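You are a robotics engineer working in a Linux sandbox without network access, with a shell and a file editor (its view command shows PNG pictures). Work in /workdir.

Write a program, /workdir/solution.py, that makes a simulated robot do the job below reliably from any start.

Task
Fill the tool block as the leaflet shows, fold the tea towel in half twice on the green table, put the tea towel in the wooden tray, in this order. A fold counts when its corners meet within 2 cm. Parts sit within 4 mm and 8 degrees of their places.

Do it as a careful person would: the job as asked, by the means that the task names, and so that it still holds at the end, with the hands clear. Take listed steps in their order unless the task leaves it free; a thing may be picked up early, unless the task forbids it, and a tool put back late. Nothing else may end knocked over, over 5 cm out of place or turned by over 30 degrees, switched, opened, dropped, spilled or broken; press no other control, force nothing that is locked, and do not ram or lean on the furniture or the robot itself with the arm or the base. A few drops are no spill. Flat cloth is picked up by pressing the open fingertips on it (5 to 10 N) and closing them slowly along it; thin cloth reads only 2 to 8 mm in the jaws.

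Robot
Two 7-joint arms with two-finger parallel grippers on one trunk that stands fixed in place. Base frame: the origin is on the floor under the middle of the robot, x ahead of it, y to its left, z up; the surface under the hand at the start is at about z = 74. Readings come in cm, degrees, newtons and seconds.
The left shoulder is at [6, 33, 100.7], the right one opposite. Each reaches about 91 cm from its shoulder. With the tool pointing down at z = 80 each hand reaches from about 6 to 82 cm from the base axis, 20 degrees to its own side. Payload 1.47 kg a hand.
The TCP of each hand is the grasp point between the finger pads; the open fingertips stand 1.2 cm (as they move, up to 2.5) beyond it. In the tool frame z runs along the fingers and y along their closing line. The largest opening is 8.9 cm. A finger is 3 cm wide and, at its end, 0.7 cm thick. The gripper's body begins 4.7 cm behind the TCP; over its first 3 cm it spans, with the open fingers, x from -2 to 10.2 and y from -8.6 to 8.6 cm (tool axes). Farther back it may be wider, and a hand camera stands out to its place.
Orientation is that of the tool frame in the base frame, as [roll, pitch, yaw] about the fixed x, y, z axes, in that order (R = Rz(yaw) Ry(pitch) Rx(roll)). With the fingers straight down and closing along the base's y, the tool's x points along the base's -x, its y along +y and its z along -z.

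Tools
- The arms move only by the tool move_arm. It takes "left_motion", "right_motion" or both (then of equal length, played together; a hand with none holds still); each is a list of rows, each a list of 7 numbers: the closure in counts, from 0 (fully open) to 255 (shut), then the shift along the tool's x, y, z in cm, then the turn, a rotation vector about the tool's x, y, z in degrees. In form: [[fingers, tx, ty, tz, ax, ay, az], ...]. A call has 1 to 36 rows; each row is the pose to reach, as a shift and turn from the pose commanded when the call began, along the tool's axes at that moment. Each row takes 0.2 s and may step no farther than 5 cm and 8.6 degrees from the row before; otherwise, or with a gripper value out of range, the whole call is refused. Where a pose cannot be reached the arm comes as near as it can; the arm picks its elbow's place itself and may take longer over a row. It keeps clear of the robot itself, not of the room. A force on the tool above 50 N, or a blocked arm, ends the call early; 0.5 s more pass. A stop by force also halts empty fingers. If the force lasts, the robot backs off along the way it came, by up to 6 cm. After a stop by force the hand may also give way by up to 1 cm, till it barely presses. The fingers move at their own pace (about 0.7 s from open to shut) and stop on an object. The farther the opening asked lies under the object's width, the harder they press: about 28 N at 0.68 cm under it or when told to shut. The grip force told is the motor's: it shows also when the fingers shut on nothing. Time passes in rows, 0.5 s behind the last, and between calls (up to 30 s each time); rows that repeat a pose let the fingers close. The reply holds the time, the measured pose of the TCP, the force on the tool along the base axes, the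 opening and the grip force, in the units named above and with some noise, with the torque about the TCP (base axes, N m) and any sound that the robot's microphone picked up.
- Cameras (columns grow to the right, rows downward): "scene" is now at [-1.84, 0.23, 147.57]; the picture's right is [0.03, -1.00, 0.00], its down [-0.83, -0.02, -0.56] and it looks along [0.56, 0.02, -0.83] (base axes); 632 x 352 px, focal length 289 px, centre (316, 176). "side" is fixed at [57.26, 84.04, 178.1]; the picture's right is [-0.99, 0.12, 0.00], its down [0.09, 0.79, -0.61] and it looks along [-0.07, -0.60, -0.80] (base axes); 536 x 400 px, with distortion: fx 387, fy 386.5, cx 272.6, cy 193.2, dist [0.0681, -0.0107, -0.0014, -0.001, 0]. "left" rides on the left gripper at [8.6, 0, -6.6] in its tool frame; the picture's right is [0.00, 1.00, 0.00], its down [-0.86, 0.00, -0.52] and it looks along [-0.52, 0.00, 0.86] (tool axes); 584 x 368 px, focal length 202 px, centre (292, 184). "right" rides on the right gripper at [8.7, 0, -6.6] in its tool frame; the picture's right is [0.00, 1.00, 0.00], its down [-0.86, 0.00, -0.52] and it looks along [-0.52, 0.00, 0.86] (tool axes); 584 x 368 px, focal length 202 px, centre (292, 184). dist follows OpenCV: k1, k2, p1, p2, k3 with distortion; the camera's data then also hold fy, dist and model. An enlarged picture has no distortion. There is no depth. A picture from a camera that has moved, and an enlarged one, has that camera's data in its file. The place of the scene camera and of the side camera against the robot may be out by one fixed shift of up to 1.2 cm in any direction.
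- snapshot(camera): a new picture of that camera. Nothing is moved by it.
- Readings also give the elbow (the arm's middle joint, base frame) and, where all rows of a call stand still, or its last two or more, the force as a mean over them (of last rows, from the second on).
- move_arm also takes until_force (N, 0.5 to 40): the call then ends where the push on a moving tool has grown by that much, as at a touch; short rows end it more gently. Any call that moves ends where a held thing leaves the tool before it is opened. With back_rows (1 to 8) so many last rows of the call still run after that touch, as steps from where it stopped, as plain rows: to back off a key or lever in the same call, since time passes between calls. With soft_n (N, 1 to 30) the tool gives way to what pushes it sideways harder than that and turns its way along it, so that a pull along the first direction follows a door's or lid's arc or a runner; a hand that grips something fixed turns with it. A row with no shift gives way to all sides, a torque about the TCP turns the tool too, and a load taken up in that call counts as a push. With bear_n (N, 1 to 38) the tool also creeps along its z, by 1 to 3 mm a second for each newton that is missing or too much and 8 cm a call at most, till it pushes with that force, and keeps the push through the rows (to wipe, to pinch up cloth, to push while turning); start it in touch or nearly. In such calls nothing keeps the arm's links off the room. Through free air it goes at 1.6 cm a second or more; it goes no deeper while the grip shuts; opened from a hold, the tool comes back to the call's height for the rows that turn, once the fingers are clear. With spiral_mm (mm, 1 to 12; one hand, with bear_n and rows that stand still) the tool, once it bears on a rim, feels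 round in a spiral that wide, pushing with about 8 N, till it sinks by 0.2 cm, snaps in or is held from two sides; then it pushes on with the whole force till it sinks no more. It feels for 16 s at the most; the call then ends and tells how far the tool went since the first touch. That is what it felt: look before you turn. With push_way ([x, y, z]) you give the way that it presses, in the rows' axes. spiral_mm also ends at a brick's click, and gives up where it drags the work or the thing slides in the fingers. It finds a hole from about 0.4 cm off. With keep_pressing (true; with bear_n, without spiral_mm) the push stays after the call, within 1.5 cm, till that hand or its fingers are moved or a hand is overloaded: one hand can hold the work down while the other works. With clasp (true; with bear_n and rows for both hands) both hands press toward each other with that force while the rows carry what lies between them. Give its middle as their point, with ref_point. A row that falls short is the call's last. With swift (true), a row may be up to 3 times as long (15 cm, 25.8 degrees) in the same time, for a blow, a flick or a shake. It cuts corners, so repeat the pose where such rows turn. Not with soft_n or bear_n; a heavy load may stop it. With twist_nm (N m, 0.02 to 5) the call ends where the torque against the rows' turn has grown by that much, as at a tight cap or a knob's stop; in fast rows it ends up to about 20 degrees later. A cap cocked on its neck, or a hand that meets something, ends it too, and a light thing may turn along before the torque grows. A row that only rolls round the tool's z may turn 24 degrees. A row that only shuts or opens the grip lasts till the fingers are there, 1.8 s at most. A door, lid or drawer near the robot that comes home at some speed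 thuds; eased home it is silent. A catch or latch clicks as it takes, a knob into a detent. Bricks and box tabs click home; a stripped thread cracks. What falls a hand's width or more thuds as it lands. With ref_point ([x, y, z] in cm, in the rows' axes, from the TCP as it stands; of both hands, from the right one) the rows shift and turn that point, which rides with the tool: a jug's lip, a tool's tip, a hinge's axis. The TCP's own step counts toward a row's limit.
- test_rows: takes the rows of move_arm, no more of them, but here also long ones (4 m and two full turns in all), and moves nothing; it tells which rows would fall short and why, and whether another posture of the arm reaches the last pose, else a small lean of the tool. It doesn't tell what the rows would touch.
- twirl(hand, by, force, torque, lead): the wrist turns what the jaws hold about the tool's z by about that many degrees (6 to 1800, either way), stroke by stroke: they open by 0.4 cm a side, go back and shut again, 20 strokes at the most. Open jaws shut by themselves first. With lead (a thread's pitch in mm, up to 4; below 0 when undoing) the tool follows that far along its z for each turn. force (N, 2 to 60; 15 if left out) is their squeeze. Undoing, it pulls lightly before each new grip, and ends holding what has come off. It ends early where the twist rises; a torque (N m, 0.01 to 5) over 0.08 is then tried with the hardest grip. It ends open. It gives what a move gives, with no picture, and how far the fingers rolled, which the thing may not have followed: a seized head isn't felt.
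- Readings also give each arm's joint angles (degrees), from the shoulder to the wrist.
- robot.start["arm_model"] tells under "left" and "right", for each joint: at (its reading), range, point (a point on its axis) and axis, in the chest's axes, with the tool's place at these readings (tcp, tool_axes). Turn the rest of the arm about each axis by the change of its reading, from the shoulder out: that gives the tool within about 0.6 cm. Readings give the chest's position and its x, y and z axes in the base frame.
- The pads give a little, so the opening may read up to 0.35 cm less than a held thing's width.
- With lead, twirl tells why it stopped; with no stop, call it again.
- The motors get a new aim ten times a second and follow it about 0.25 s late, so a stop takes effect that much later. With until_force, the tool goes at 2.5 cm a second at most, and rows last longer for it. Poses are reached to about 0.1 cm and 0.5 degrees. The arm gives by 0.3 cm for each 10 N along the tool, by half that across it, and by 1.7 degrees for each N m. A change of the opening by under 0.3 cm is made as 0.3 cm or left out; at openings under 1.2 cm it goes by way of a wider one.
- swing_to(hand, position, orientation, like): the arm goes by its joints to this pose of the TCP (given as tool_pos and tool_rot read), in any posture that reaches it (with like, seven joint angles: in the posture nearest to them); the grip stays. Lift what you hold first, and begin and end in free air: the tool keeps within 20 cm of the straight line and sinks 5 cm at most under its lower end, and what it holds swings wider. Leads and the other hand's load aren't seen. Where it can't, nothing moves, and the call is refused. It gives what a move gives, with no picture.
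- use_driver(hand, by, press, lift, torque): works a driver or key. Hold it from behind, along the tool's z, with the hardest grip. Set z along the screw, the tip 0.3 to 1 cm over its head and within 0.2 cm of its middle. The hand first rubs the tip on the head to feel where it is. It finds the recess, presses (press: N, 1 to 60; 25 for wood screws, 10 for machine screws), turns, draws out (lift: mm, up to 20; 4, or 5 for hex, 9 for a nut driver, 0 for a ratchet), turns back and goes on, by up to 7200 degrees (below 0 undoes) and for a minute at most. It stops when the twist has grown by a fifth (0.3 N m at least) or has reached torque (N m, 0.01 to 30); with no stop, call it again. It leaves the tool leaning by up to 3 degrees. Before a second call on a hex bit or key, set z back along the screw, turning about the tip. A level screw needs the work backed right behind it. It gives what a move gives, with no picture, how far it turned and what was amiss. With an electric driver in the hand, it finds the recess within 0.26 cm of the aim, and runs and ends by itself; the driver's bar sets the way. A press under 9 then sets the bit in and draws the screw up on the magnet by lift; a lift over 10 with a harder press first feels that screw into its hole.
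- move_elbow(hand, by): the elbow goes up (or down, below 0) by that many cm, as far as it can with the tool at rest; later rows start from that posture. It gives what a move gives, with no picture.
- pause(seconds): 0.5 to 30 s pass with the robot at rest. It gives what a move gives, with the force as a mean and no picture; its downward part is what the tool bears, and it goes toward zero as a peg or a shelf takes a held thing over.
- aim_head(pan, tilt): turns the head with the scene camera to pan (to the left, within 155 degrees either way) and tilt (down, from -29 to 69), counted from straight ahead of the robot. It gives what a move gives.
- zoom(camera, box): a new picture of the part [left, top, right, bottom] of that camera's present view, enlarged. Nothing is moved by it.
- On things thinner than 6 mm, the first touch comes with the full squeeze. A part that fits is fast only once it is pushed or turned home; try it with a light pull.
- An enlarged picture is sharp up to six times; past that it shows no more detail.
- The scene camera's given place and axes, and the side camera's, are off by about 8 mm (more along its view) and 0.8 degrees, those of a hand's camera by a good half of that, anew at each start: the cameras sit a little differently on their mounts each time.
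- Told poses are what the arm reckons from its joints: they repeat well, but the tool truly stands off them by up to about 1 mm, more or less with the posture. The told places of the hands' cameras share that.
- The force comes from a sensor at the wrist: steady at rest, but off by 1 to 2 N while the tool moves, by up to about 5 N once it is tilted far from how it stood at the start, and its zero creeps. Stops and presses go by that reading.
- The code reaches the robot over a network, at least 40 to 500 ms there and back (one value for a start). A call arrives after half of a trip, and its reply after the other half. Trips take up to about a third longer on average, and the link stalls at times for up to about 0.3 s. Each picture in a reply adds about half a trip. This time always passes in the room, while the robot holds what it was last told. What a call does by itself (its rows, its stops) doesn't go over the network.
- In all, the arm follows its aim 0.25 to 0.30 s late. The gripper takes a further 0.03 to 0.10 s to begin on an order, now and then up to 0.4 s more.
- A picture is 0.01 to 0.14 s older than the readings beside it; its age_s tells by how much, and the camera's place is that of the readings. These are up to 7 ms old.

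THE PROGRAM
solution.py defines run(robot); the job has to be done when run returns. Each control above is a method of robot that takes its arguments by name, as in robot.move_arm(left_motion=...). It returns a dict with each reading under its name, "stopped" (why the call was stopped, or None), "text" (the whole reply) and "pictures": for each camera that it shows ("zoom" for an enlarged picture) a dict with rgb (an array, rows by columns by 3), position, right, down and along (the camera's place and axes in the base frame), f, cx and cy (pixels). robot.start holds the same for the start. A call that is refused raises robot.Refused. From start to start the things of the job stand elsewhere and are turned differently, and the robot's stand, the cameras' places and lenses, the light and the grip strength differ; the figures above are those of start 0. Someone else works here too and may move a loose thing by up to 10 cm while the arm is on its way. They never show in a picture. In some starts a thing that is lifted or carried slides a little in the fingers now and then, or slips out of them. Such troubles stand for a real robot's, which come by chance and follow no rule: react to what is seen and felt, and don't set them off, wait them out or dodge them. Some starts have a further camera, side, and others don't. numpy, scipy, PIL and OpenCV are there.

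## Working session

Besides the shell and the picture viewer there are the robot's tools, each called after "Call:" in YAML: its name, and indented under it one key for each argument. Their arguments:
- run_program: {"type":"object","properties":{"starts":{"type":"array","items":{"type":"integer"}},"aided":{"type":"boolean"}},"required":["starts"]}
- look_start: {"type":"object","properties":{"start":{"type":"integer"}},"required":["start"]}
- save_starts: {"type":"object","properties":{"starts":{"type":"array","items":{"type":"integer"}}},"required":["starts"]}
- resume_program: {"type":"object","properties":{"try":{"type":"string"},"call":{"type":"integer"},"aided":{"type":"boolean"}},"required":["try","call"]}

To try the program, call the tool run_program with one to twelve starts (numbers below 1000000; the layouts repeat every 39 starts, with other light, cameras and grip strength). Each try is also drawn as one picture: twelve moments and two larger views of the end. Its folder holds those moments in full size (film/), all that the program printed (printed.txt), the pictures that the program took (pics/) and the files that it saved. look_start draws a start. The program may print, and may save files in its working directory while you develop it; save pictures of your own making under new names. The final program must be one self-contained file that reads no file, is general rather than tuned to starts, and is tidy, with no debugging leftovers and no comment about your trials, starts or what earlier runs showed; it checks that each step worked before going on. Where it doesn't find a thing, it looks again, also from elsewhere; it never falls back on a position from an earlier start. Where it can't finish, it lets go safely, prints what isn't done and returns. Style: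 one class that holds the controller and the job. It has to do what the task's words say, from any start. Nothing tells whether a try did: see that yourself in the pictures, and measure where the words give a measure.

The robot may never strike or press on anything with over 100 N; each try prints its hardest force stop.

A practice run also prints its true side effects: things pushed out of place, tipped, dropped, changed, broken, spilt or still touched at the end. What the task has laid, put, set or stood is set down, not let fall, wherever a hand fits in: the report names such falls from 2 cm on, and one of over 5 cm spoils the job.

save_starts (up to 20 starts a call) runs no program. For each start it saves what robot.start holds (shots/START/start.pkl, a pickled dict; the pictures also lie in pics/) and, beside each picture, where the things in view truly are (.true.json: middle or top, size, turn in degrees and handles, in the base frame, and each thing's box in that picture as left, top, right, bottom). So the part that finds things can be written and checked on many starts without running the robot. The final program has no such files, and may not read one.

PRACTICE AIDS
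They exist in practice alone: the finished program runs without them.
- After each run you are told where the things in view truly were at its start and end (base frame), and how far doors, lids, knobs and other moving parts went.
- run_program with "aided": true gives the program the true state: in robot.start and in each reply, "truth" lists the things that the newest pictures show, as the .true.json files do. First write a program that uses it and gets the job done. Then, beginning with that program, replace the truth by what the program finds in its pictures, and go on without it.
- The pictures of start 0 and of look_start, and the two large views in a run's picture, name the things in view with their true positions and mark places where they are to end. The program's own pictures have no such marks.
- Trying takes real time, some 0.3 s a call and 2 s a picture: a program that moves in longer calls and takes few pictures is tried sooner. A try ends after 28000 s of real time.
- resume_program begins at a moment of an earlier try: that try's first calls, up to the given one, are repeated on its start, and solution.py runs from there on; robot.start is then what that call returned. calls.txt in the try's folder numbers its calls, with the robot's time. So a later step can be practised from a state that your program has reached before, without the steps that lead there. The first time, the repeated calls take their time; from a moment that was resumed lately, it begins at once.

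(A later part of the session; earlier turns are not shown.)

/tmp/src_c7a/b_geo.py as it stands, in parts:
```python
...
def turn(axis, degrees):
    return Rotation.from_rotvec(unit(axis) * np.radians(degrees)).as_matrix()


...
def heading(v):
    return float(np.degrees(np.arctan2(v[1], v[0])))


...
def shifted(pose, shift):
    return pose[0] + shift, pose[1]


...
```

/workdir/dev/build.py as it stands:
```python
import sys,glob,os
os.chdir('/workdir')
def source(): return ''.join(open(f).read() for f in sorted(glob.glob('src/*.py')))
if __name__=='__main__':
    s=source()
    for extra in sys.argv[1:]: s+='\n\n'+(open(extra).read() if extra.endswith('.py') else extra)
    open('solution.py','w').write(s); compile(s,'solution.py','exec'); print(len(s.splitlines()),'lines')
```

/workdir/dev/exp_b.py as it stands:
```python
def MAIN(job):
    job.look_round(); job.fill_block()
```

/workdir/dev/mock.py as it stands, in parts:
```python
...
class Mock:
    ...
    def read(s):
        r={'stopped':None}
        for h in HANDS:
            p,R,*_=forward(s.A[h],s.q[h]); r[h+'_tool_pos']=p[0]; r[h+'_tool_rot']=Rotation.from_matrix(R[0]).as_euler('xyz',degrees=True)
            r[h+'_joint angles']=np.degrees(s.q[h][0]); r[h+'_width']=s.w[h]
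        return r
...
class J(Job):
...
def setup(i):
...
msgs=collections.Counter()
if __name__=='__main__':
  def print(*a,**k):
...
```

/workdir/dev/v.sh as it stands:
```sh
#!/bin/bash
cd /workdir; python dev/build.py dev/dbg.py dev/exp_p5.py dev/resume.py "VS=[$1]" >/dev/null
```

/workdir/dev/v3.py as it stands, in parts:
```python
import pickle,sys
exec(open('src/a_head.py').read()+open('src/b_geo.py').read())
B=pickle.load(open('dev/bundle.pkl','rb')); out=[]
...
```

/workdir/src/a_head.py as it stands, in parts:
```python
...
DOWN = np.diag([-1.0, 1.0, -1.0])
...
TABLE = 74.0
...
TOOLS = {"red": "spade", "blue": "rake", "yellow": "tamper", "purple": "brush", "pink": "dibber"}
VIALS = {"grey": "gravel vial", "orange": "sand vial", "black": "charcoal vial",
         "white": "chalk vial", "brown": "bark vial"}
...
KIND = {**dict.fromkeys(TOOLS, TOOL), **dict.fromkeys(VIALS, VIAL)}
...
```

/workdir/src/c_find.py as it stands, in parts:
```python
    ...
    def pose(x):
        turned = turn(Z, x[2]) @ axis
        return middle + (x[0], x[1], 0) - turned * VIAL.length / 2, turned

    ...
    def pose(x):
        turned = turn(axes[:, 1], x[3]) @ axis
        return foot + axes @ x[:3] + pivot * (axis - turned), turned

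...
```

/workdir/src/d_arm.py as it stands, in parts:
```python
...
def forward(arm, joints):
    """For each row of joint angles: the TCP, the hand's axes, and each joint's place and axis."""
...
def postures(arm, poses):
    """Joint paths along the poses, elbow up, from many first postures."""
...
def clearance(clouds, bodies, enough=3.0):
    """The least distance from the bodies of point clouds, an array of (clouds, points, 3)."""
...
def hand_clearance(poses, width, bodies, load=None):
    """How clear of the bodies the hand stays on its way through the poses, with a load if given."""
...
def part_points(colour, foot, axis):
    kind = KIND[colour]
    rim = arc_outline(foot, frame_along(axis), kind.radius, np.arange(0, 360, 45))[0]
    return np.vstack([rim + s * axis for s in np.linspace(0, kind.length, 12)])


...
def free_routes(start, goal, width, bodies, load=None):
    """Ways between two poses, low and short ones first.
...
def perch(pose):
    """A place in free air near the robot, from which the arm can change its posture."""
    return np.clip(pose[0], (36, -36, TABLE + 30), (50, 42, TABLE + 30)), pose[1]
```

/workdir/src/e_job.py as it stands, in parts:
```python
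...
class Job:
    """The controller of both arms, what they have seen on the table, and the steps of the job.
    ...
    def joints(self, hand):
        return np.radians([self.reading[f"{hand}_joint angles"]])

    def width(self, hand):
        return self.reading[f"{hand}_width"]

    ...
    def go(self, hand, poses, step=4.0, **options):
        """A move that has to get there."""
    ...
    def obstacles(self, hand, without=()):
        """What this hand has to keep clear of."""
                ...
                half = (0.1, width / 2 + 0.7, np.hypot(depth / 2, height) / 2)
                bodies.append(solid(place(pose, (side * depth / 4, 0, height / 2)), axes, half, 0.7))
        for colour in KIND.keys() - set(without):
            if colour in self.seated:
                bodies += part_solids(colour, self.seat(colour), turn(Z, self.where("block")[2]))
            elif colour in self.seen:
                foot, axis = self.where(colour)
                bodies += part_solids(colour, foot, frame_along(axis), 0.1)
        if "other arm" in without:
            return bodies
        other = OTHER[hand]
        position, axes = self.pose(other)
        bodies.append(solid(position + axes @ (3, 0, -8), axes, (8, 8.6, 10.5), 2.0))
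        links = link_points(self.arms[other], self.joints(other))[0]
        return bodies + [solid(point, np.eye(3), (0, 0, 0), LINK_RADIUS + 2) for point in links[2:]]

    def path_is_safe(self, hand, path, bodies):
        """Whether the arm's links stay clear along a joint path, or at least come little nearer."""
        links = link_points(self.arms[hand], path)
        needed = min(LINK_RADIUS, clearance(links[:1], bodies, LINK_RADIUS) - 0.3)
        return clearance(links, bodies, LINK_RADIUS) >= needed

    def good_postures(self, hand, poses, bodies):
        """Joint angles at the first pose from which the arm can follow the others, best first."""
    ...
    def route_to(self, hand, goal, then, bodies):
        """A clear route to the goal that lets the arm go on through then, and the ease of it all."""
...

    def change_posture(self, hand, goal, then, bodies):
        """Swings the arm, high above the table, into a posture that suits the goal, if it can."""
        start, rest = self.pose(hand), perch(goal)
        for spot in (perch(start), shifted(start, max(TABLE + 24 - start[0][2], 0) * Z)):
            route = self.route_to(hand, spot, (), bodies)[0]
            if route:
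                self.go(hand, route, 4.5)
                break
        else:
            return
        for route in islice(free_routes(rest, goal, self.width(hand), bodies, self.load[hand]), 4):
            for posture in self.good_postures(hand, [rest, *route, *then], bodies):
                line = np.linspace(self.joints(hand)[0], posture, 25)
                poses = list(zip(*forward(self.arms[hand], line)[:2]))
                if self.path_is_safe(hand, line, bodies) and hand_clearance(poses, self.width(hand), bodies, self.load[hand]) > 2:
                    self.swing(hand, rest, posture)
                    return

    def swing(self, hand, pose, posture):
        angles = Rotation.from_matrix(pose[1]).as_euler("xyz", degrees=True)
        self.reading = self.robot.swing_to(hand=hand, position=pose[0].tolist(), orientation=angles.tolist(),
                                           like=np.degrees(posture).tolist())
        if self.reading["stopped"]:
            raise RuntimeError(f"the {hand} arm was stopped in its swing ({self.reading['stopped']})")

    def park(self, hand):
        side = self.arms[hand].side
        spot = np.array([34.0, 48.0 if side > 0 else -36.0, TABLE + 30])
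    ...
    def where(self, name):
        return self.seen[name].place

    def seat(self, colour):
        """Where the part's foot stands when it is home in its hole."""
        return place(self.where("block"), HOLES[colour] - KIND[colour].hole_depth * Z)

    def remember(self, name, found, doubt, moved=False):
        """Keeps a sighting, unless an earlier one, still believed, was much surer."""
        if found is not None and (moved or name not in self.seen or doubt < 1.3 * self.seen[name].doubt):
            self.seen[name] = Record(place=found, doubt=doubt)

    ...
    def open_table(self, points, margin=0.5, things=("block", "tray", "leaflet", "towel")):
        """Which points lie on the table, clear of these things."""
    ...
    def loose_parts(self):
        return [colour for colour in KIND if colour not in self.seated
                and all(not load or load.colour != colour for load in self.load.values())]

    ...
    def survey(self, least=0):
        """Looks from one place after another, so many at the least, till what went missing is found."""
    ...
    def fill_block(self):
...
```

```bash
cd /workdir; export OMP_NUM_THREADS=1 OPENBLAS_NUM_THREADS=1; cat > /tmp/d4.py <<'EOF'
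import sys; sys.argv=['x']; src=open('dev/mock.py').read().split("if __name__=='__main__'")[0]; exec(src)
j=setup(4)
ot=J.travel
def tr(s,hand,goal,then=(),watch=None):
    st=s.pose(hand); w=s.width(hand)
    try: ot(s,hand,goal,then,watch)
    except RuntimeError as e:
        b=s.obstacles(hand); p=s.pose(hand)
        print(e,st[0],'now',p[0],'goal',goal[0],'w',w,'load',bool(s.load[hand]),'room start',hand_clearance([st],w,b,s.load[hand]),'goal',hand_clearance([goal],w,b,s.load[hand]),'routes',len(list(free_routes(st,goal,w,b,s.load[hand]))), 'then',len(then), 'postures',len(postures(s.arms[hand],[goal,*then]))); raise
J.travel=tr
j.survey(4); j.fill_block(); print(j.log)
EOF
python /tmp/d4.py
cat > dev/mock3.py <<'EOF'
# one vial lying at a random place, all else seated (or only the tools): can the planner bring it home?
import sys; args=sys.argv[1:]; src=open('dev/mock.py').read().split("if __name__=='__main__'")[0]; exec(src)
def print(*a,**k):
    if len(a)==1: msgs[a[0][14:]]+=1
    else: builtins.print(*a,**k)
for seed in range(int(args[0]),int(args[1])):
    rng=np.random.default_rng(seed); i=seed%39; j=setup(i); msgs.clear(); t0=time.time()
    col=list(VIALS)[rng.integers(5)] if len(args)<3 else list(TOOLS)[rng.integers(5)]
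    done=set(TOOLS)|{c for c in VIALS if rng.random()<.5} if col in VIALS else {c for c in TOOLS if rng.random()<.5}
    done.discard(col); j.seated=set(done); home=j.where(col)[0]
    for c in done|{col}: del j.seen[c]
    bodies=j.obstacles('left',['other arm'])[1:]; kind=KIND[col]
    while True:
        t=rng.uniform(0,.6); mid=home*(1-t)+j.seat(col)*t; mid=np.r_[mid[:2]+rng.normal(0,6,2),TABLE+kind.radius]; ax=turn(Z,rng.uniform(0,360))@X; foot=mid-ax*kind.length/2
        d=clearance(part_points(col,foot,ax)[None],bodies,9)
        if d>-.6 and j.open_table([foot,foot+kind.length*ax],.5,('block','tray','leaflet')).all() and (d<.7 or seed%3): break
    j.remember(col,(foot,ax),1)
    J.lose=lambda s,*a: None
    J.block_is_full=lambda s: True
    J.loose_parts=lambda s: [] if col in s.seated else Job.loose_parts(s)
    signal.alarm(120)
    try: j.fill_block(); res='ok'
    except Exception as e: res='FAIL '+(str(e) if isinstance(e,RuntimeError) else repr(e))
    print(seed,res,col,mid[:2],round(heading(ax)),f'gap {d:.1f} cpu {time.time()-t0:.0f}',' '.join(k for k,_ in itertools.groupby(j.log))[:150],dict(msgs),flush=True)
EOF
(timeout 500 python dev/mock3.py 0 30 > /tmp/m1.txt 2>&1 & timeout 500 python dev/mock3.py 30 60 > /tmp/m2.txt 2>&1; wait); cat /tmp/m1.txt /tmp/m2.txt
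```

```text
the left hand has no clear way [45.6 47.7 86.4] now [ 45.6  42.  104. ] goal [34.8 27.3 82. ] w 2.3035294117647056 load False room start 3.0 goal 3.0 routes 36 then 10 postures 5
Trying again: the left hand has no clear way.
the left hand has no clear way [ 45.6  42.  104. ] now [ 45.6  42.  104. ] goal [34.8 27.3 82. ] w 2.3035294117647056 load False room start 3.0 goal 3.0 routes 36 then 10 postures 5
Trying again: the left hand has no clear way.
['pin-42', 'red!', 'red!', 'yel', 'pur!', 'blu', 'red', 'whi', 'gre', 'bro', 'ora', 'bla*l15', 'bla']
0 FAIL the tool block isn't filled brown [66.2 24.7] -73 gap -0.0 cpu 10 whi*l40 whi {'no part that is due can be taken.': 25}
1 ok black [70.5  3.7] -76 gap 2.1 cpu 4 gre30 bla*l bla {}
2 ok brown [77.3 -4.8] -123 gap 4.0 cpu 31 whi15 ora*l ora bro*r bro15 {}
3 ok brown [71.2 -3.2] 41 gap 0.4 cpu 6 ora15 bro*l25 bro*l bro {}
4 ok white [59.2 14.5] -164 gap 4.8 cpu 3 gre ora whi*l whi {}
5 ok white [45.8 22.4] 0 gap 7.9 cpu 8 gre ora15 whi*l whi {}
6 ok black [67.8  8.7] 157 gap -0.5 cpu 26 whi bro bla*l25 bla*l bla {}
7 ok brown [40.4 21.9] 168 gap 0.4 cpu 1 gre15 bro {}
8 ok white [68.6  1.8] 172 gap 5.5 cpu 2 gre bla whi {}
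9 ok black [62.5 19.2] -106 gap 0.5 cpu 1 bla {}
10 ok white [72.1  0.7] -16 gap 1.1 cpu 3 ora30 whi*l25 whi {}
11 ok grey [63.8  7.2] -136 gap 4.6 cpu 2 bro gre*l gre {}
12 ok white [60.3  8. ] -20 gap -0.1 cpu 5 gre15 whi*l whi {}
13 ok brown [63.8 12.9] -5 gap 5.4 cpu 4 ora gre15 bro*l bro {}
14 ok grey [55.5 15.4] -95 gap 1.3 cpu 1 gre {}
15 FAIL the tool block isn't filled brown [81.1  3.9] -33 gap -0.1 cpu 2 whi gre {'no part that is due can be taken.': 25}
16 FAIL the tool block isn't filled black [79.3 24.7] -71 gap 0.6 cpu 7 whi {'no part that is due can be taken.': 25}
17 ok white [68.  11.8] 6 gap 8.8 cpu 6 whi*l whi*l-42 whi {}
18 ok brown [59.6 20.1] 44 gap 0.2 cpu 4 whi gre bro*l bro {}
19 ok black [54.  15.9] -30 gap 6.2 cpu 3 gre bro bla*l-35 bla {}
20 ok brown [59.   0.6] 162 gap 9.0 cpu 2 bro*l bro {}
21 ok orange [68.7 -3.6] 75 gap 0.4 cpu 4 gre15 bro ora {}
22 ok white [50.9  5.7] 37 gap 3.9 cpu 5 bro bla15 whi*l whi {}
23 ok grey [52.7 16.8] 164 gap 1.1 cpu 4 bro30 whi gre*l gre {}
24 ok orange [74.4  1.5] 120 gap -0.1 cpu 6 bro whi15 bla48! ora*r45 ora {}
25 ok black [66.4 23.9] -77 gap 3.9 cpu 3 bla*l-20 bla*l bla {}
26 ok brown [64.5  1.3] 63 gap 5.5 cpu 1 bro-42 {}
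27 ok grey [61. 23.] -52 gap -0.1 cpu 10 bro whi15 gre*l-35 gre {}
28 ok white [54.9 10.6] 26 gap 4.7 cpu 4 gre ora whi*l-35 whi {}
29 ok brown [65.7 -2.6] -50 gap 3.7 cpu 11 ora gre15 bro*l bro-35 {}
30 ok grey [62.9 10.7] 44 gap 0.1 cpu 2 bro gre-35 {}
31 ok black [59.4 -7.5] 109 gap 0.5 cpu 1 ora bla {}
32 ok brown [68.1 -7.7] 165 gap -0.5 cpu 2 gre whi15 bro {}
33 ok brown [55.8  9.8] 26 gap -0.4 cpu 3 whi ora bro-35 {}
34 ok grey [75.2 16.2] -13 gap 3.3 cpu 37 bro gre*l gre {}
35 ok grey [70.   2.3] -67 gap 5.3 cpu 6 ora bla40 gre*l gre {}
36 ok orange [66.1 26.9] -14 gap 0.2 cpu 5 bro whi15 ora*l-20 ora-52 {}
37 ok grey [45.9 34.6] 39 gap 2.4 cpu 2 bla gre*l gre {}
38 ok orange [70.2 -3.1] -119 gap -0.2 cpu 4 bla15 whi ora*l25 ora {}
39 ok brown [75.6 15.5] -120 gap 0.5 cpu 2 gre bro*l bro {}
40 ok black [ 65.  -11.6] 15 gap 6.9 cpu 6 whi15 bro15 ora gre30 bla*l45 bla {}
41 ok white [60.9 -4.3] -136 gap 9.0 cpu 13 whi*l gre*l30 gre bla*r30 bla whi*l whi*l-52 whi*l-42 whi {'the left hand has no clear way.': 6}
42 ok grey [70.8 -1.8] 112 gap -0.4 cpu 4 ora15 gre*l gre {}
43 ok black [58.3 13.3] 100 gap 1.8 cpu 4 whi bla*l bla {}
44 ok white [42.5 18.9] -138 gap 9.0 cpu 1 whi {}
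45 ok brown [57.7  3.4] -170 gap -0.4 cpu 3 bla whi bro {}
46 ok black [57.6 20.8] -91 gap 3.1 cpu 2 whi bla {}
47 ok grey [42.4 21.4] 65 gap 4.0 cpu 5 whi30 gre*l gre {}
48 ok grey [65.3  9.7] 136 gap -0.0 cpu 2 bla15 gre {}
49 ok grey [49.2 12.8] 40 gap 2.1 cpu 3 whi40 gre*l gre {}
50 ok white [74.3  1.4] 96 gap 5.0 cpu 4 bro gre whi*l25 whi*l-42 whi {}
51 ok orange [58.4  6. ] -129 gap -0.4 cpu 2 whi15 ora {}
52 ok brown [65.7  7.4] -19 gap -0.3 cpu 9 ora whi15 gre15 bro*l bro-35 {}
53 ok white [68.3  1.2] -106 gap 0.1 cpu 3 bro gre bla30 whi*l45 whi {}
54 ok orange [67.7 31.6] -25 gap 0.3 cpu 7 bla gre ora*l ora {}
55 ok brown [66.3  3.8] 177 gap 9.0 cpu 1 bro {}
56 ok orange [73.1 -2.2] 23 gap 4.8 cpu 4 whi15 bla15 ora*l25 ora*l ora {}
57 ok grey [60.  23.8] 59 gap -0.3 cpu 10 ora30 gre*l45! gre*l gre-42 {}
58 ok black [57.9 -4. ] -27 gap 6.8 cpu 4 gre whi15 bla*l bla {}
59 ok white [66.1  7.2] -24 gap 0.6 cpu 3 whi*l whi {}
```

```bash
cd /workdir; export OMP_NUM_THREADS=1 OPENBLAS_NUM_THREADS=1; cat > /tmp/patch.py <<'EOF'
oc=Job.change_posture
def cp(s,hand,goal,then,bodies):
    n=s.robot.swings; oc(s,hand,goal,then,bodies)
    r=s.route_to(hand,goal,then,bodies)[0]
    if r is None:
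        rest=perch(goal); out=[]
        for route in islice(free_routes(rest, goal, s.width(hand), bodies, s.load[hand]), 4):
            ps=postures(s.arms[hand],[rest,*route,*then]); gp=list(s.good_postures(hand, [rest, *route, *then], bodies))
            out.append((len(ps),len(gp)))
        builtins.print('CP swung',s.robot.swings-n,'goal',goal[0],Rotation.from_matrix(goal[1]@DOWN).as_euler('ZYX',degrees=True),out,'at goal',[np.degrees(p[0]).round() for p in postures(s.arms[hand],[goal,*then])][:2],'now',np.degrees(s.joints(hand)).round())
J.change_posture=cp
EOF
cat > /tmp/d4.py <<'EOF'
import sys; sys.argv=['x']; src=open('dev/mock.py').read().split("if __name__=='__main__'")[0]; exec(src); exec(open('/tmp/patch.py').read())
j=setup(4); j.survey(4); j.fill_block()
EOF
python /tmp/d4.py; sed 's|^for seed|exec(open("/tmp/patch.py").read())\nfor seed|' dev/mock3.py > /tmp/m3.py; python /tmp/m3.py 41 42
```

```text
CP swung 0 goal [34.8 27.3 82. ] [92. 47. -0.] [(5, 5), (5, 5), (5, 5), (5, 5)] at goal [array([ 58., -87., -99., 157., -54.,  58., -67.]), array([ 58., -93., -99., 157., -58.,  63., -64.])] now [[ 126.   22. -167.  138. -119.  -41.  -84.]]
Trying again: the left hand has no clear way.
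CP swung 0 goal [34.8 27.3 82. ] [92. 47. -0.] [(5, 5), (5, 5), (5, 5), (5, 5)] at goal [array([ 58., -87., -99., 157., -54.,  58., -67.]), array([ 58., -93., -99., 157., -58.,  63., -64.])] now [[ 126.   22. -167.  138. -119.  -41.  -84.]]
Trying again: the left hand has no clear way.
CP swung 0 goal [59.3 -5.8 82.8] [-136.1   47.     0. ] [(23, 0), (24, 0), (24, 0), (23, 0)] at goal [array([ 91.,  80., -75.,  77.,  29.,  61.,  79.]), array([ 83.,  63., -52.,  78.,  -2.,  56.,  96.])] now [[  51.  -17.  -13.  122.   -4.   75. -141.]]
CP swung 0 goal [59.3 -5.8 82.8] [-136.1   47.     0. ] [(23, 0), (24, 0), (24, 0), (23, 0)] at goal [array([ 91.,  80., -75.,  77.,  29.,  61.,  79.]), array([ 83.,  63., -52.,  78.,  -2.,  56.,  96.])] now [[  51.  -17.  -13.  122.   -4.   75. -141.]]
CP swung 0 goal [59.3 -5.8 82.8] [-136.1   47.     0. ] [(23, 0), (24, 0), (24, 0), (23, 0)] at goal [array([ 91.,  80., -75.,  77.,  29.,  61.,  79.]), array([ 83.,  63., -52.,  78.,  -2.,  56.,  96.])] now [[  -3.   -6.   16.  111.    2.   75. -155.]]
CP swung 0 goal [59.2 -5.9 82.7] [-136.1   52.     0. ] [(24, 0), (24, 0), (24, 0), (24, 0)] at goal [array([ 93.,  85., -77.,  76.,  29.,  62.,  81.]), array([ 83.,  65., -51.,  77.,  -8.,  58., 100.])] now [[  -3.   -6.   16.  111.    2.   75. -155.]]
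CP swung 0 goal [59.2 -5.9 82.7] [-136.1   52.     0. ] [(24, 0), (24, 0), (24, 0), (24, 0)] at goal [array([ 93.,  85., -77.,  76.,  29.,  62.,  81.]), array([ 83.,  65., -51.,  77.,  -8.,  58., 100.])] now [[  -3.   -6.   16.  111.    2.   75. -155.]]
CP swung 0 goal [59.2 -5.9 82.7] [-136.1   52.     0. ] [(24, 0), (24, 0), (24, 0), (24, 0)] at goal [array([ 93.,  85., -77.,  76.,  29.,  62.,  81.]), array([ 83.,  65., -51.,  77.,  -8.,  58., 100.])] now [[  -3.   -6.   16.  111.    2.   75. -155.]]
41 ok white [60.9 -4.3] -136 gap 9.0 cpu 19 whi*l gre*l30 gre bla*r30 bla whi*l whi*l-52 whi*l-42 whi {'the left hand has no clear way.': 6}
```

```bash
cd /workdir; export OMP_NUM_THREADS=1 OPENBLAS_NUM_THREADS=1; cat > dev/ed.py <<'EOF'
def sub(f, a, b):
    s=open(f).read(); assert s.count(a)==1,(f,s.count(a),a[:60]); open(f,'w').write(s.replace(a,b))
def between(f, a, b, new):
    s=open(f).read(); i=s.index(a); j=s.index(b,i); open(f,'w').write(s[:i]+new+s[j:])
A,B,C,D,E,G,M='src/a_head.py','src/b_geo.py','src/c_find.py','src/d_arm.py','src/e_job.py','dev/dbg.py','dev/mock.py'
EOF
python - <<'EOF'
exec(open('dev/ed.py').read())
between(E,'    def change_posture(','    def swing(','''    def change_posture(self, hand, goal, then, bodies):
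        """Brings the arm, high above the table, into a posture that suits the goal, if need be by way of a plain one."""
        start = self.pose(hand)
        for spot in (perch(start), shifted(start, max(TABLE + 24 - start[0][2], 0) * Z)):
            route = self.route_to(hand, spot, (), bodies)[0]
            if route:
                self.go(hand, route, 4.5)
                if not self.swing_for(hand, goal, then, bodies):
                    self.swing_for(hand, (np.array([46, 20 * self.arms[hand].side, TABLE + 30]), DOWN), (), bodies)
                    self.swing_for(hand, goal, then, bodies)
                return

    def swing_for(self, hand, goal, then, bodies):
        """Swings the arm to a perch from which it can go to the goal and on; tells whether it found a safe way."""
        arm, width, load = self.arms[hand], self.width(hand), self.load[hand]
        for shift in ((0, 0, 0), (3, 12 * arm.side, 0), (9, 0, -5)):
            rest = shifted(perch(goal), shift)
            for route in islice(free_routes(rest, goal, width, bodies, load), 3):
                for posture in self.good_postures(hand, [rest, *route, *then], bodies):
                    line = np.linspace(self.joints(hand)[0], posture, 25)
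                    poses = list(zip(*forward(arm, line)[:2]))
                    if self.path_is_safe(hand, line, bodies) and hand_clearance(poses, width, bodies, load) > 2:
                        self.swing(hand, rest, posture)
                        return True
        return False

''')
EOF
python dev/mock.py 4 34 & python dev/mock3.py 41 42; wait
(timeout 500 python dev/mock3.py 100 125 t > /tmp/m1.txt 2>&1 & timeout 500 python dev/mock3.py 125 150 t > /tmp/m2.txt 2>&1; wait); cat /tmp/m1.txt /tmp/m2.txt | awk '{ if ($2!="ok" || $0 !~ /\{\}$/) print; else n++ } END {print n, "plain ok"}'
```

```text
41 ok white [60.9 -4.3] -136 gap 9.0 cpu 2 whi*l whi {}
4 ok sim 326 cpu 9 sw 3 ease 46 pin-42 red! yel pur blu whi gre bro ora bla*l15 bla {}
34 ok sim 415 cpu 52 sw 4 ease 27 pin! yel red pur blu bro bla*l bla gre*l15 gre ora*l40 ora*l ora whi*r15 whi15 {}
101 FAIL the tool block isn't filled blue [49.2 32.6] 81 gap 0.2 cpu 43 yel gre*l ora*l {}
105 FAIL the tool block isn't filled blue [41.8 44. ] -123 gap -0.3 cpu 53 yel ora*l {}
110 FAIL the tool block isn't filled yellow [55.3 26. ] -131 gap -0.5 cpu 8 red blu gre*l {'no part that is due can be taken.': 25}
117 FAIL the tool block isn't filled red [54.2 21.4] 116 gap 0.1 cpu 7 pur blu gre*l bro*l {'no part that is due can be taken.': 25}
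144 FAIL the tool block isn't filled blue [55.6 25.9] 115 gap -0.5 cpu 39 bro*l {}
45 plain ok
```

```bash
cd /workdir; python dev/build.py dev/dbg.py dev/exp_b.py
```

```text
2016 lines
```

Call:
run_program:
  starts: [10005,10009,10003,10007]
  aided: true

```text
start 10005: the program ran to its end; ended at 714 s after 404 calls; force stops 0; side effects: tb chalk is still touched; picture: runs/034_start10005/film.png
truly, at the start (base frame, cm): tool block middle [58.6, 27.5, 76.0], turned -85.0 degrees; little spade middle [40.1, 30.1, 74.7], turned -177.0 degrees; little rake middle [30.9, 32.2, 74.7], turned -178.0 degrees; little tamper middle [45.3, 31.7, 74.7], turned 179.0 degrees; little brush middle [36.1, 26.4, 74.7], turned -180.0 degrees; little dibber middle [49.4, 26.8, 74.7], turned -177.0 degrees; gravel vial middle [72.2, 6.2, 77.0], turned -147.0 degrees; sand vial middle [66.0, 3.1, 77.0], turned -88.0 degrees; charcoal vial middle [72.3, -1.3, 77.0], turned 81.0 degrees; chalk vial middle [62.8, -9.8, 77.0], turned 0.0 degrees; bark vial middle [65.4, -2.4, 77.0], turned -53.0 degrees; tea towel middle [44.7, -8.4, 74.1], its own corners [[29.9, -28.8, 74.1], [58.0, -29.1, 74.1], [58.9, 11.2, 74.1], [30.7, 11.4, 74.1]], 100% lying open; green table top [66.5, -5.0, 74.0], turned 90.0 degrees; wooden tray top [56.5, -43.7, 74.5], turned 86.0 degrees; tool block leaflet middle [88.8, 18.3, 87.3], turned -98.0 degrees
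truly, at the end (base frame, cm): tool block middle [58.6, 27.5, 76.0], turned -85.0 degrees; little spade middle [60.3, 37.1, 82.4], turned 95.0 degrees; little rake middle [60.8, 32.5, 81.9], turned 96.0 degrees; little tamper middle [61.2, 27.7, 81.9], turned 95.0 degrees; little brush middle [61.6, 23.1, 82.2], turned 95.0 degrees; little dibber middle [62.0, 18.4, 82.3], turned 95.0 degrees; gravel vial middle [56.1, 36.7, 79.4], turned -116.0 degrees; sand vial middle [56.5, 32.0, 79.4], turned -16.0 degrees; charcoal vial middle [56.9, 27.3, 79.4], turned 114.0 degrees; chalk vial middle [56.2, 22.6, 86.7], turned 50.0 degrees; bark vial middle [57.8, 18.0, 79.4], turned -17.0 degrees; tea towel middle [44.7, -8.4, 74.1], its own corners [[29.9, -28.8, 74.1], [58.0, -29.1, 74.1], [58.9, 11.2, 74.1], [30.7, 11.4, 74.1]], 100% lying open; green table top [66.5, -5.0, 74.0], turned 90.0 degrees; wooden tray top [56.5, -43.7, 74.5], turned 86.0 degrees; tool block leaflet middle [88.8, 18.3, 87.3], turned -98.0 degrees; wooden tray middle [56.5, -43.7, 75.4], turned -94.0 degrees

start 10009: the program ran to its end; ended at 624 s after 316 calls; force stops 0; side effects: none; picture: runs/034_start10009/film.png
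truly, at the start (base frame, cm): tool block middle [64.1, 45.5, 76.0], turned 100.0 degrees; little spade middle [46.2, 40.0, 74.7], turned 179.0 degrees; little rake middle [37.4, 32.7, 74.7], turned 177.0 degrees; little tamper middle [50.3, 38.1, 74.7], turned -180.0 degrees; little brush middle [41.7, 36.6, 74.7], turned 178.0 degrees; little dibber middle [53.9, 37.7, 74.7], turned -178.0 degrees; gravel vial middle [76.3, -12.5, 77.0], turned -167.0 degrees; sand vial middle [74.2, 0.8, 77.0], turned -18.0 degrees; charcoal vial middle [68.6, -5.4, 77.0], turned 31.0 degrees; chalk vial middle [67.4, 19.6, 77.0], turned 177.0 degrees; bark vial middle [68.5, 25.2, 77.0], turned -79.0 degrees; tea towel middle [51.3, 3.5, 74.1], its own corners [[36.4, -16.9, 74.1], [64.5, -17.1, 74.1], [65.5, 23.0, 74.1], [37.4, 23.3, 74.1]], 100% lying open; green table top [71.5, 5.0, 74.0], turned 90.0 degrees; wooden tray top [53.9, -35.7, 74.5], turned 104.0 degrees; wooden tray middle [53.9, -35.7, 75.4], turned -76.0 degrees
truly, at the end (base frame, cm): tool block middle [63.8, 45.7, 76.0], turned 99.0 degrees; little spade middle [62.6, 36.0, 82.4], turned 100.0 degrees; little rake middle [61.9, 40.6, 81.9], turned 100.0 degrees; little tamper middle [61.2, 45.3, 81.9], turned 100.0 degrees; little brush middle [60.4, 50.0, 82.2], turned 99.0 degrees; little dibber middle [59.7, 54.6, 82.3], turned 100.0 degrees; gravel vial middle [67.1, 36.7, 79.4], turned -126.0 degrees; sand vial middle [66.4, 41.4, 79.4], turned 18.0 degrees; charcoal vial middle [65.6, 46.0, 79.4], turned 72.0 degrees; chalk vial middle [64.9, 50.7, 79.4], turned -162.0 degrees; bark vial middle [64.1, 55.4, 79.4], turned -103.0 degrees; tea towel middle [51.3, 3.5, 74.1], its own corners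 [[36.4, -16.9, 74.1], [64.5, -17.1, 74.1], [65.5, 23.0, 74.1], [37.4, 23.3, 74.1]], 100% lying open; green table top [71.5, 5.0, 74.0], turned 90.0 degrees; wooden tray top [53.9, -35.7, 74.5], turned 104.0 degrees; tool block leaflet middle [83.0, 34.9, 87.3], turned -90.0 degrees; wooden tray middle [53.9, -35.7, 75.4], turned -76.0 degrees

start 10003: the program ran to its end; ended at 516 s after 254 calls; force stops 0; side effects: none; picture: runs/034_start10003/film.png
truly, at the start (base frame, cm): tool block middle [56.0, 37.7, 76.0], turned 77.0 degrees; little spade middle [35.4, 29.0, 74.7], turned 179.0 degrees; little rake middle [26.2, 29.4, 74.7], turned 173.0 degrees; little tamper middle [39.8, 33.1, 74.7], turned 177.0 degrees; little brush middle [31.4, 27.9, 74.7], turned 177.0 degrees; little dibber middle [44.8, 30.7, 74.7], turned 171.0 degrees; gravel vial middle [59.6, 6.2, 77.0], turned -90.0 degrees; sand vial middle [55.7, -17.0, 77.0], turned 14.0 degrees; charcoal vial middle [57.1, -10.1, 77.0], turned 66.0 degrees; chalk vial middle [69.0, -0.8, 77.0], turned -44.0 degrees; bark vial middle [59.9, -0.4, 77.0], turned -65.0 degrees; tea towel middle [37.8, -9.8, 74.1], its own corners [[23.0, -30.3, 74.1], [51.2, -30.4, 74.1], [51.9, 9.8, 74.1], [23.8, 10.0, 74.1]], 100% lying open; green table top [61.5, -5.0, 74.0], turned 90.0 degrees; wooden tray top [45.0, -46.7, 74.5], turned 107.0 degrees
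truly, at the end (base frame, cm): tool block middle [56.0, 37.7, 76.0], turned 77.0 degrees; little spade middle [51.3, 29.1, 82.4], turned 78.0 degrees; little rake middle [52.4, 33.7, 81.9], turned 77.0 degrees; little tamper middle [53.4, 38.2, 81.9], turned 77.0 degrees; little brush middle [54.5, 42.8, 82.2], turned 76.0 degrees; little dibber middle [55.6, 47.4, 82.3], turned 77.0 degrees; gravel vial middle [55.7, 28.1, 79.4], turned -77.0 degrees; sand vial middle [56.6, 32.7, 79.4], turned -133.0 degrees; charcoal vial middle [57.8, 37.2, 79.4], turned 88.0 degrees; chalk vial middle [58.9, 41.9, 79.4], turned -94.0 degrees; bark vial middle [59.9, 46.4, 79.4], turned -45.0 degrees; tea towel middle [37.8, -9.8, 74.1], its own corners [[23.0, -30.3, 74.1], [51.2, -30.4, 74.1], [51.9, 9.8, 74.1], [23.8, 10.0, 74.1]], 100% lying open; green table top [61.5, -5.0, 74.0], turned 90.0 degrees; wooden tray top [45.0, -46.7, 74.5], turned 107.0 degrees; wooden tray middle [45.0, -46.7, 75.4], turned -73.0 degrees; tool block leaflet middle [77.7, 24.8, 87.3], turned -89.0 degrees

start 10007: the program ran to its end; ended at 456 s after 237 calls; force stops 0; side effects: none; picture: runs/034_start10007/film.png
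truly, at the start (base frame, cm): tool block middle [55.6, 31.7, 76.0], turned -95.0 degrees; little spade middle [35.8, 26.8, 74.7], turned -176.0 degrees; little rake middle [25.6, 26.9, 74.7], turned 180.0 degrees; little tamper middle [40.6, 25.8, 74.7], turned -176.0 degrees; little brush middle [31.4, 27.9, 74.7], turned 178.0 degrees; little dibber middle [46.1, 25.6, 74.7], turned -168.0 degrees; gravel vial middle [56.3, 11.1, 77.0], turned 80.0 degrees; sand vial middle [40.4, 15.3, 77.0], turned 16.0 degrees; charcoal vial middle [65.2, -18.4, 77.0], turned 141.0 degrees; chalk vial middle [60.9, -6.2, 77.0], turned 23.0 degrees; bark vial middle [71.8, 2.0, 77.0], turned 17.0 degrees; tea towel middle [38.1, -9.1, 74.1], its own corners [[23.7, -29.8, 74.1], [51.8, -29.5, 74.1], [51.9, 10.8, 74.1], [23.7, 10.4, 74.1]], 100% lying open; green table top [61.5, -5.0, 74.0], turned 90.0 degrees; wooden tray top [47.6, -49.1, 74.5], turned 101.0 degrees; tool block leaflet middle [76.3, 30.0, 87.3], turned -91.0 degrees
truly, at the end (base frame, cm): tool block middle [55.7, 31.7, 76.0], turned -95.0 degrees; little spade middle [59.2, 40.9, 82.4], turned 85.0 degrees; little rake middle [58.7, 36.1, 81.9], turned 85.0 degrees; little tamper middle [58.3, 31.5, 81.9], turned 85.0 degrees; little brush middle [57.8, 26.8, 82.2], turned 85.0 degrees; little dibber middle [57.4, 22.1, 82.3], turned 85.0 degrees; gravel vial middle [54.8, 41.3, 79.4], turned 97.0 degrees; sand vial middle [54.4, 36.6, 79.4], turned 38.0 degrees; charcoal vial middle [54.0, 31.9, 79.4], turned 177.0 degrees; chalk vial middle [53.5, 27.2, 79.4], turned 56.0 degrees; bark vial middle [53.1, 22.5, 79.4], turned -3.0 degrees; tea towel middle [38.1, -9.1, 74.1], its own corners [[23.7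, -29.8, 74.1], [51.8, -29.5, 74.1], [51.9, 10.8, 74.1], [23.7, 10.4, 74.1]], 100% lying open; green table top [61.5, -5.0, 74.0], turned 90.0 degrees; wooden tray top [47.6, -49.1, 74.5], turned 101.0 degrees; tool block leaflet middle [76.3, 30.0, 87.3], turned -91.0 degrees; wooden tray middle [47.6, -49.1, 75.4], turned -79.0 degrees
```

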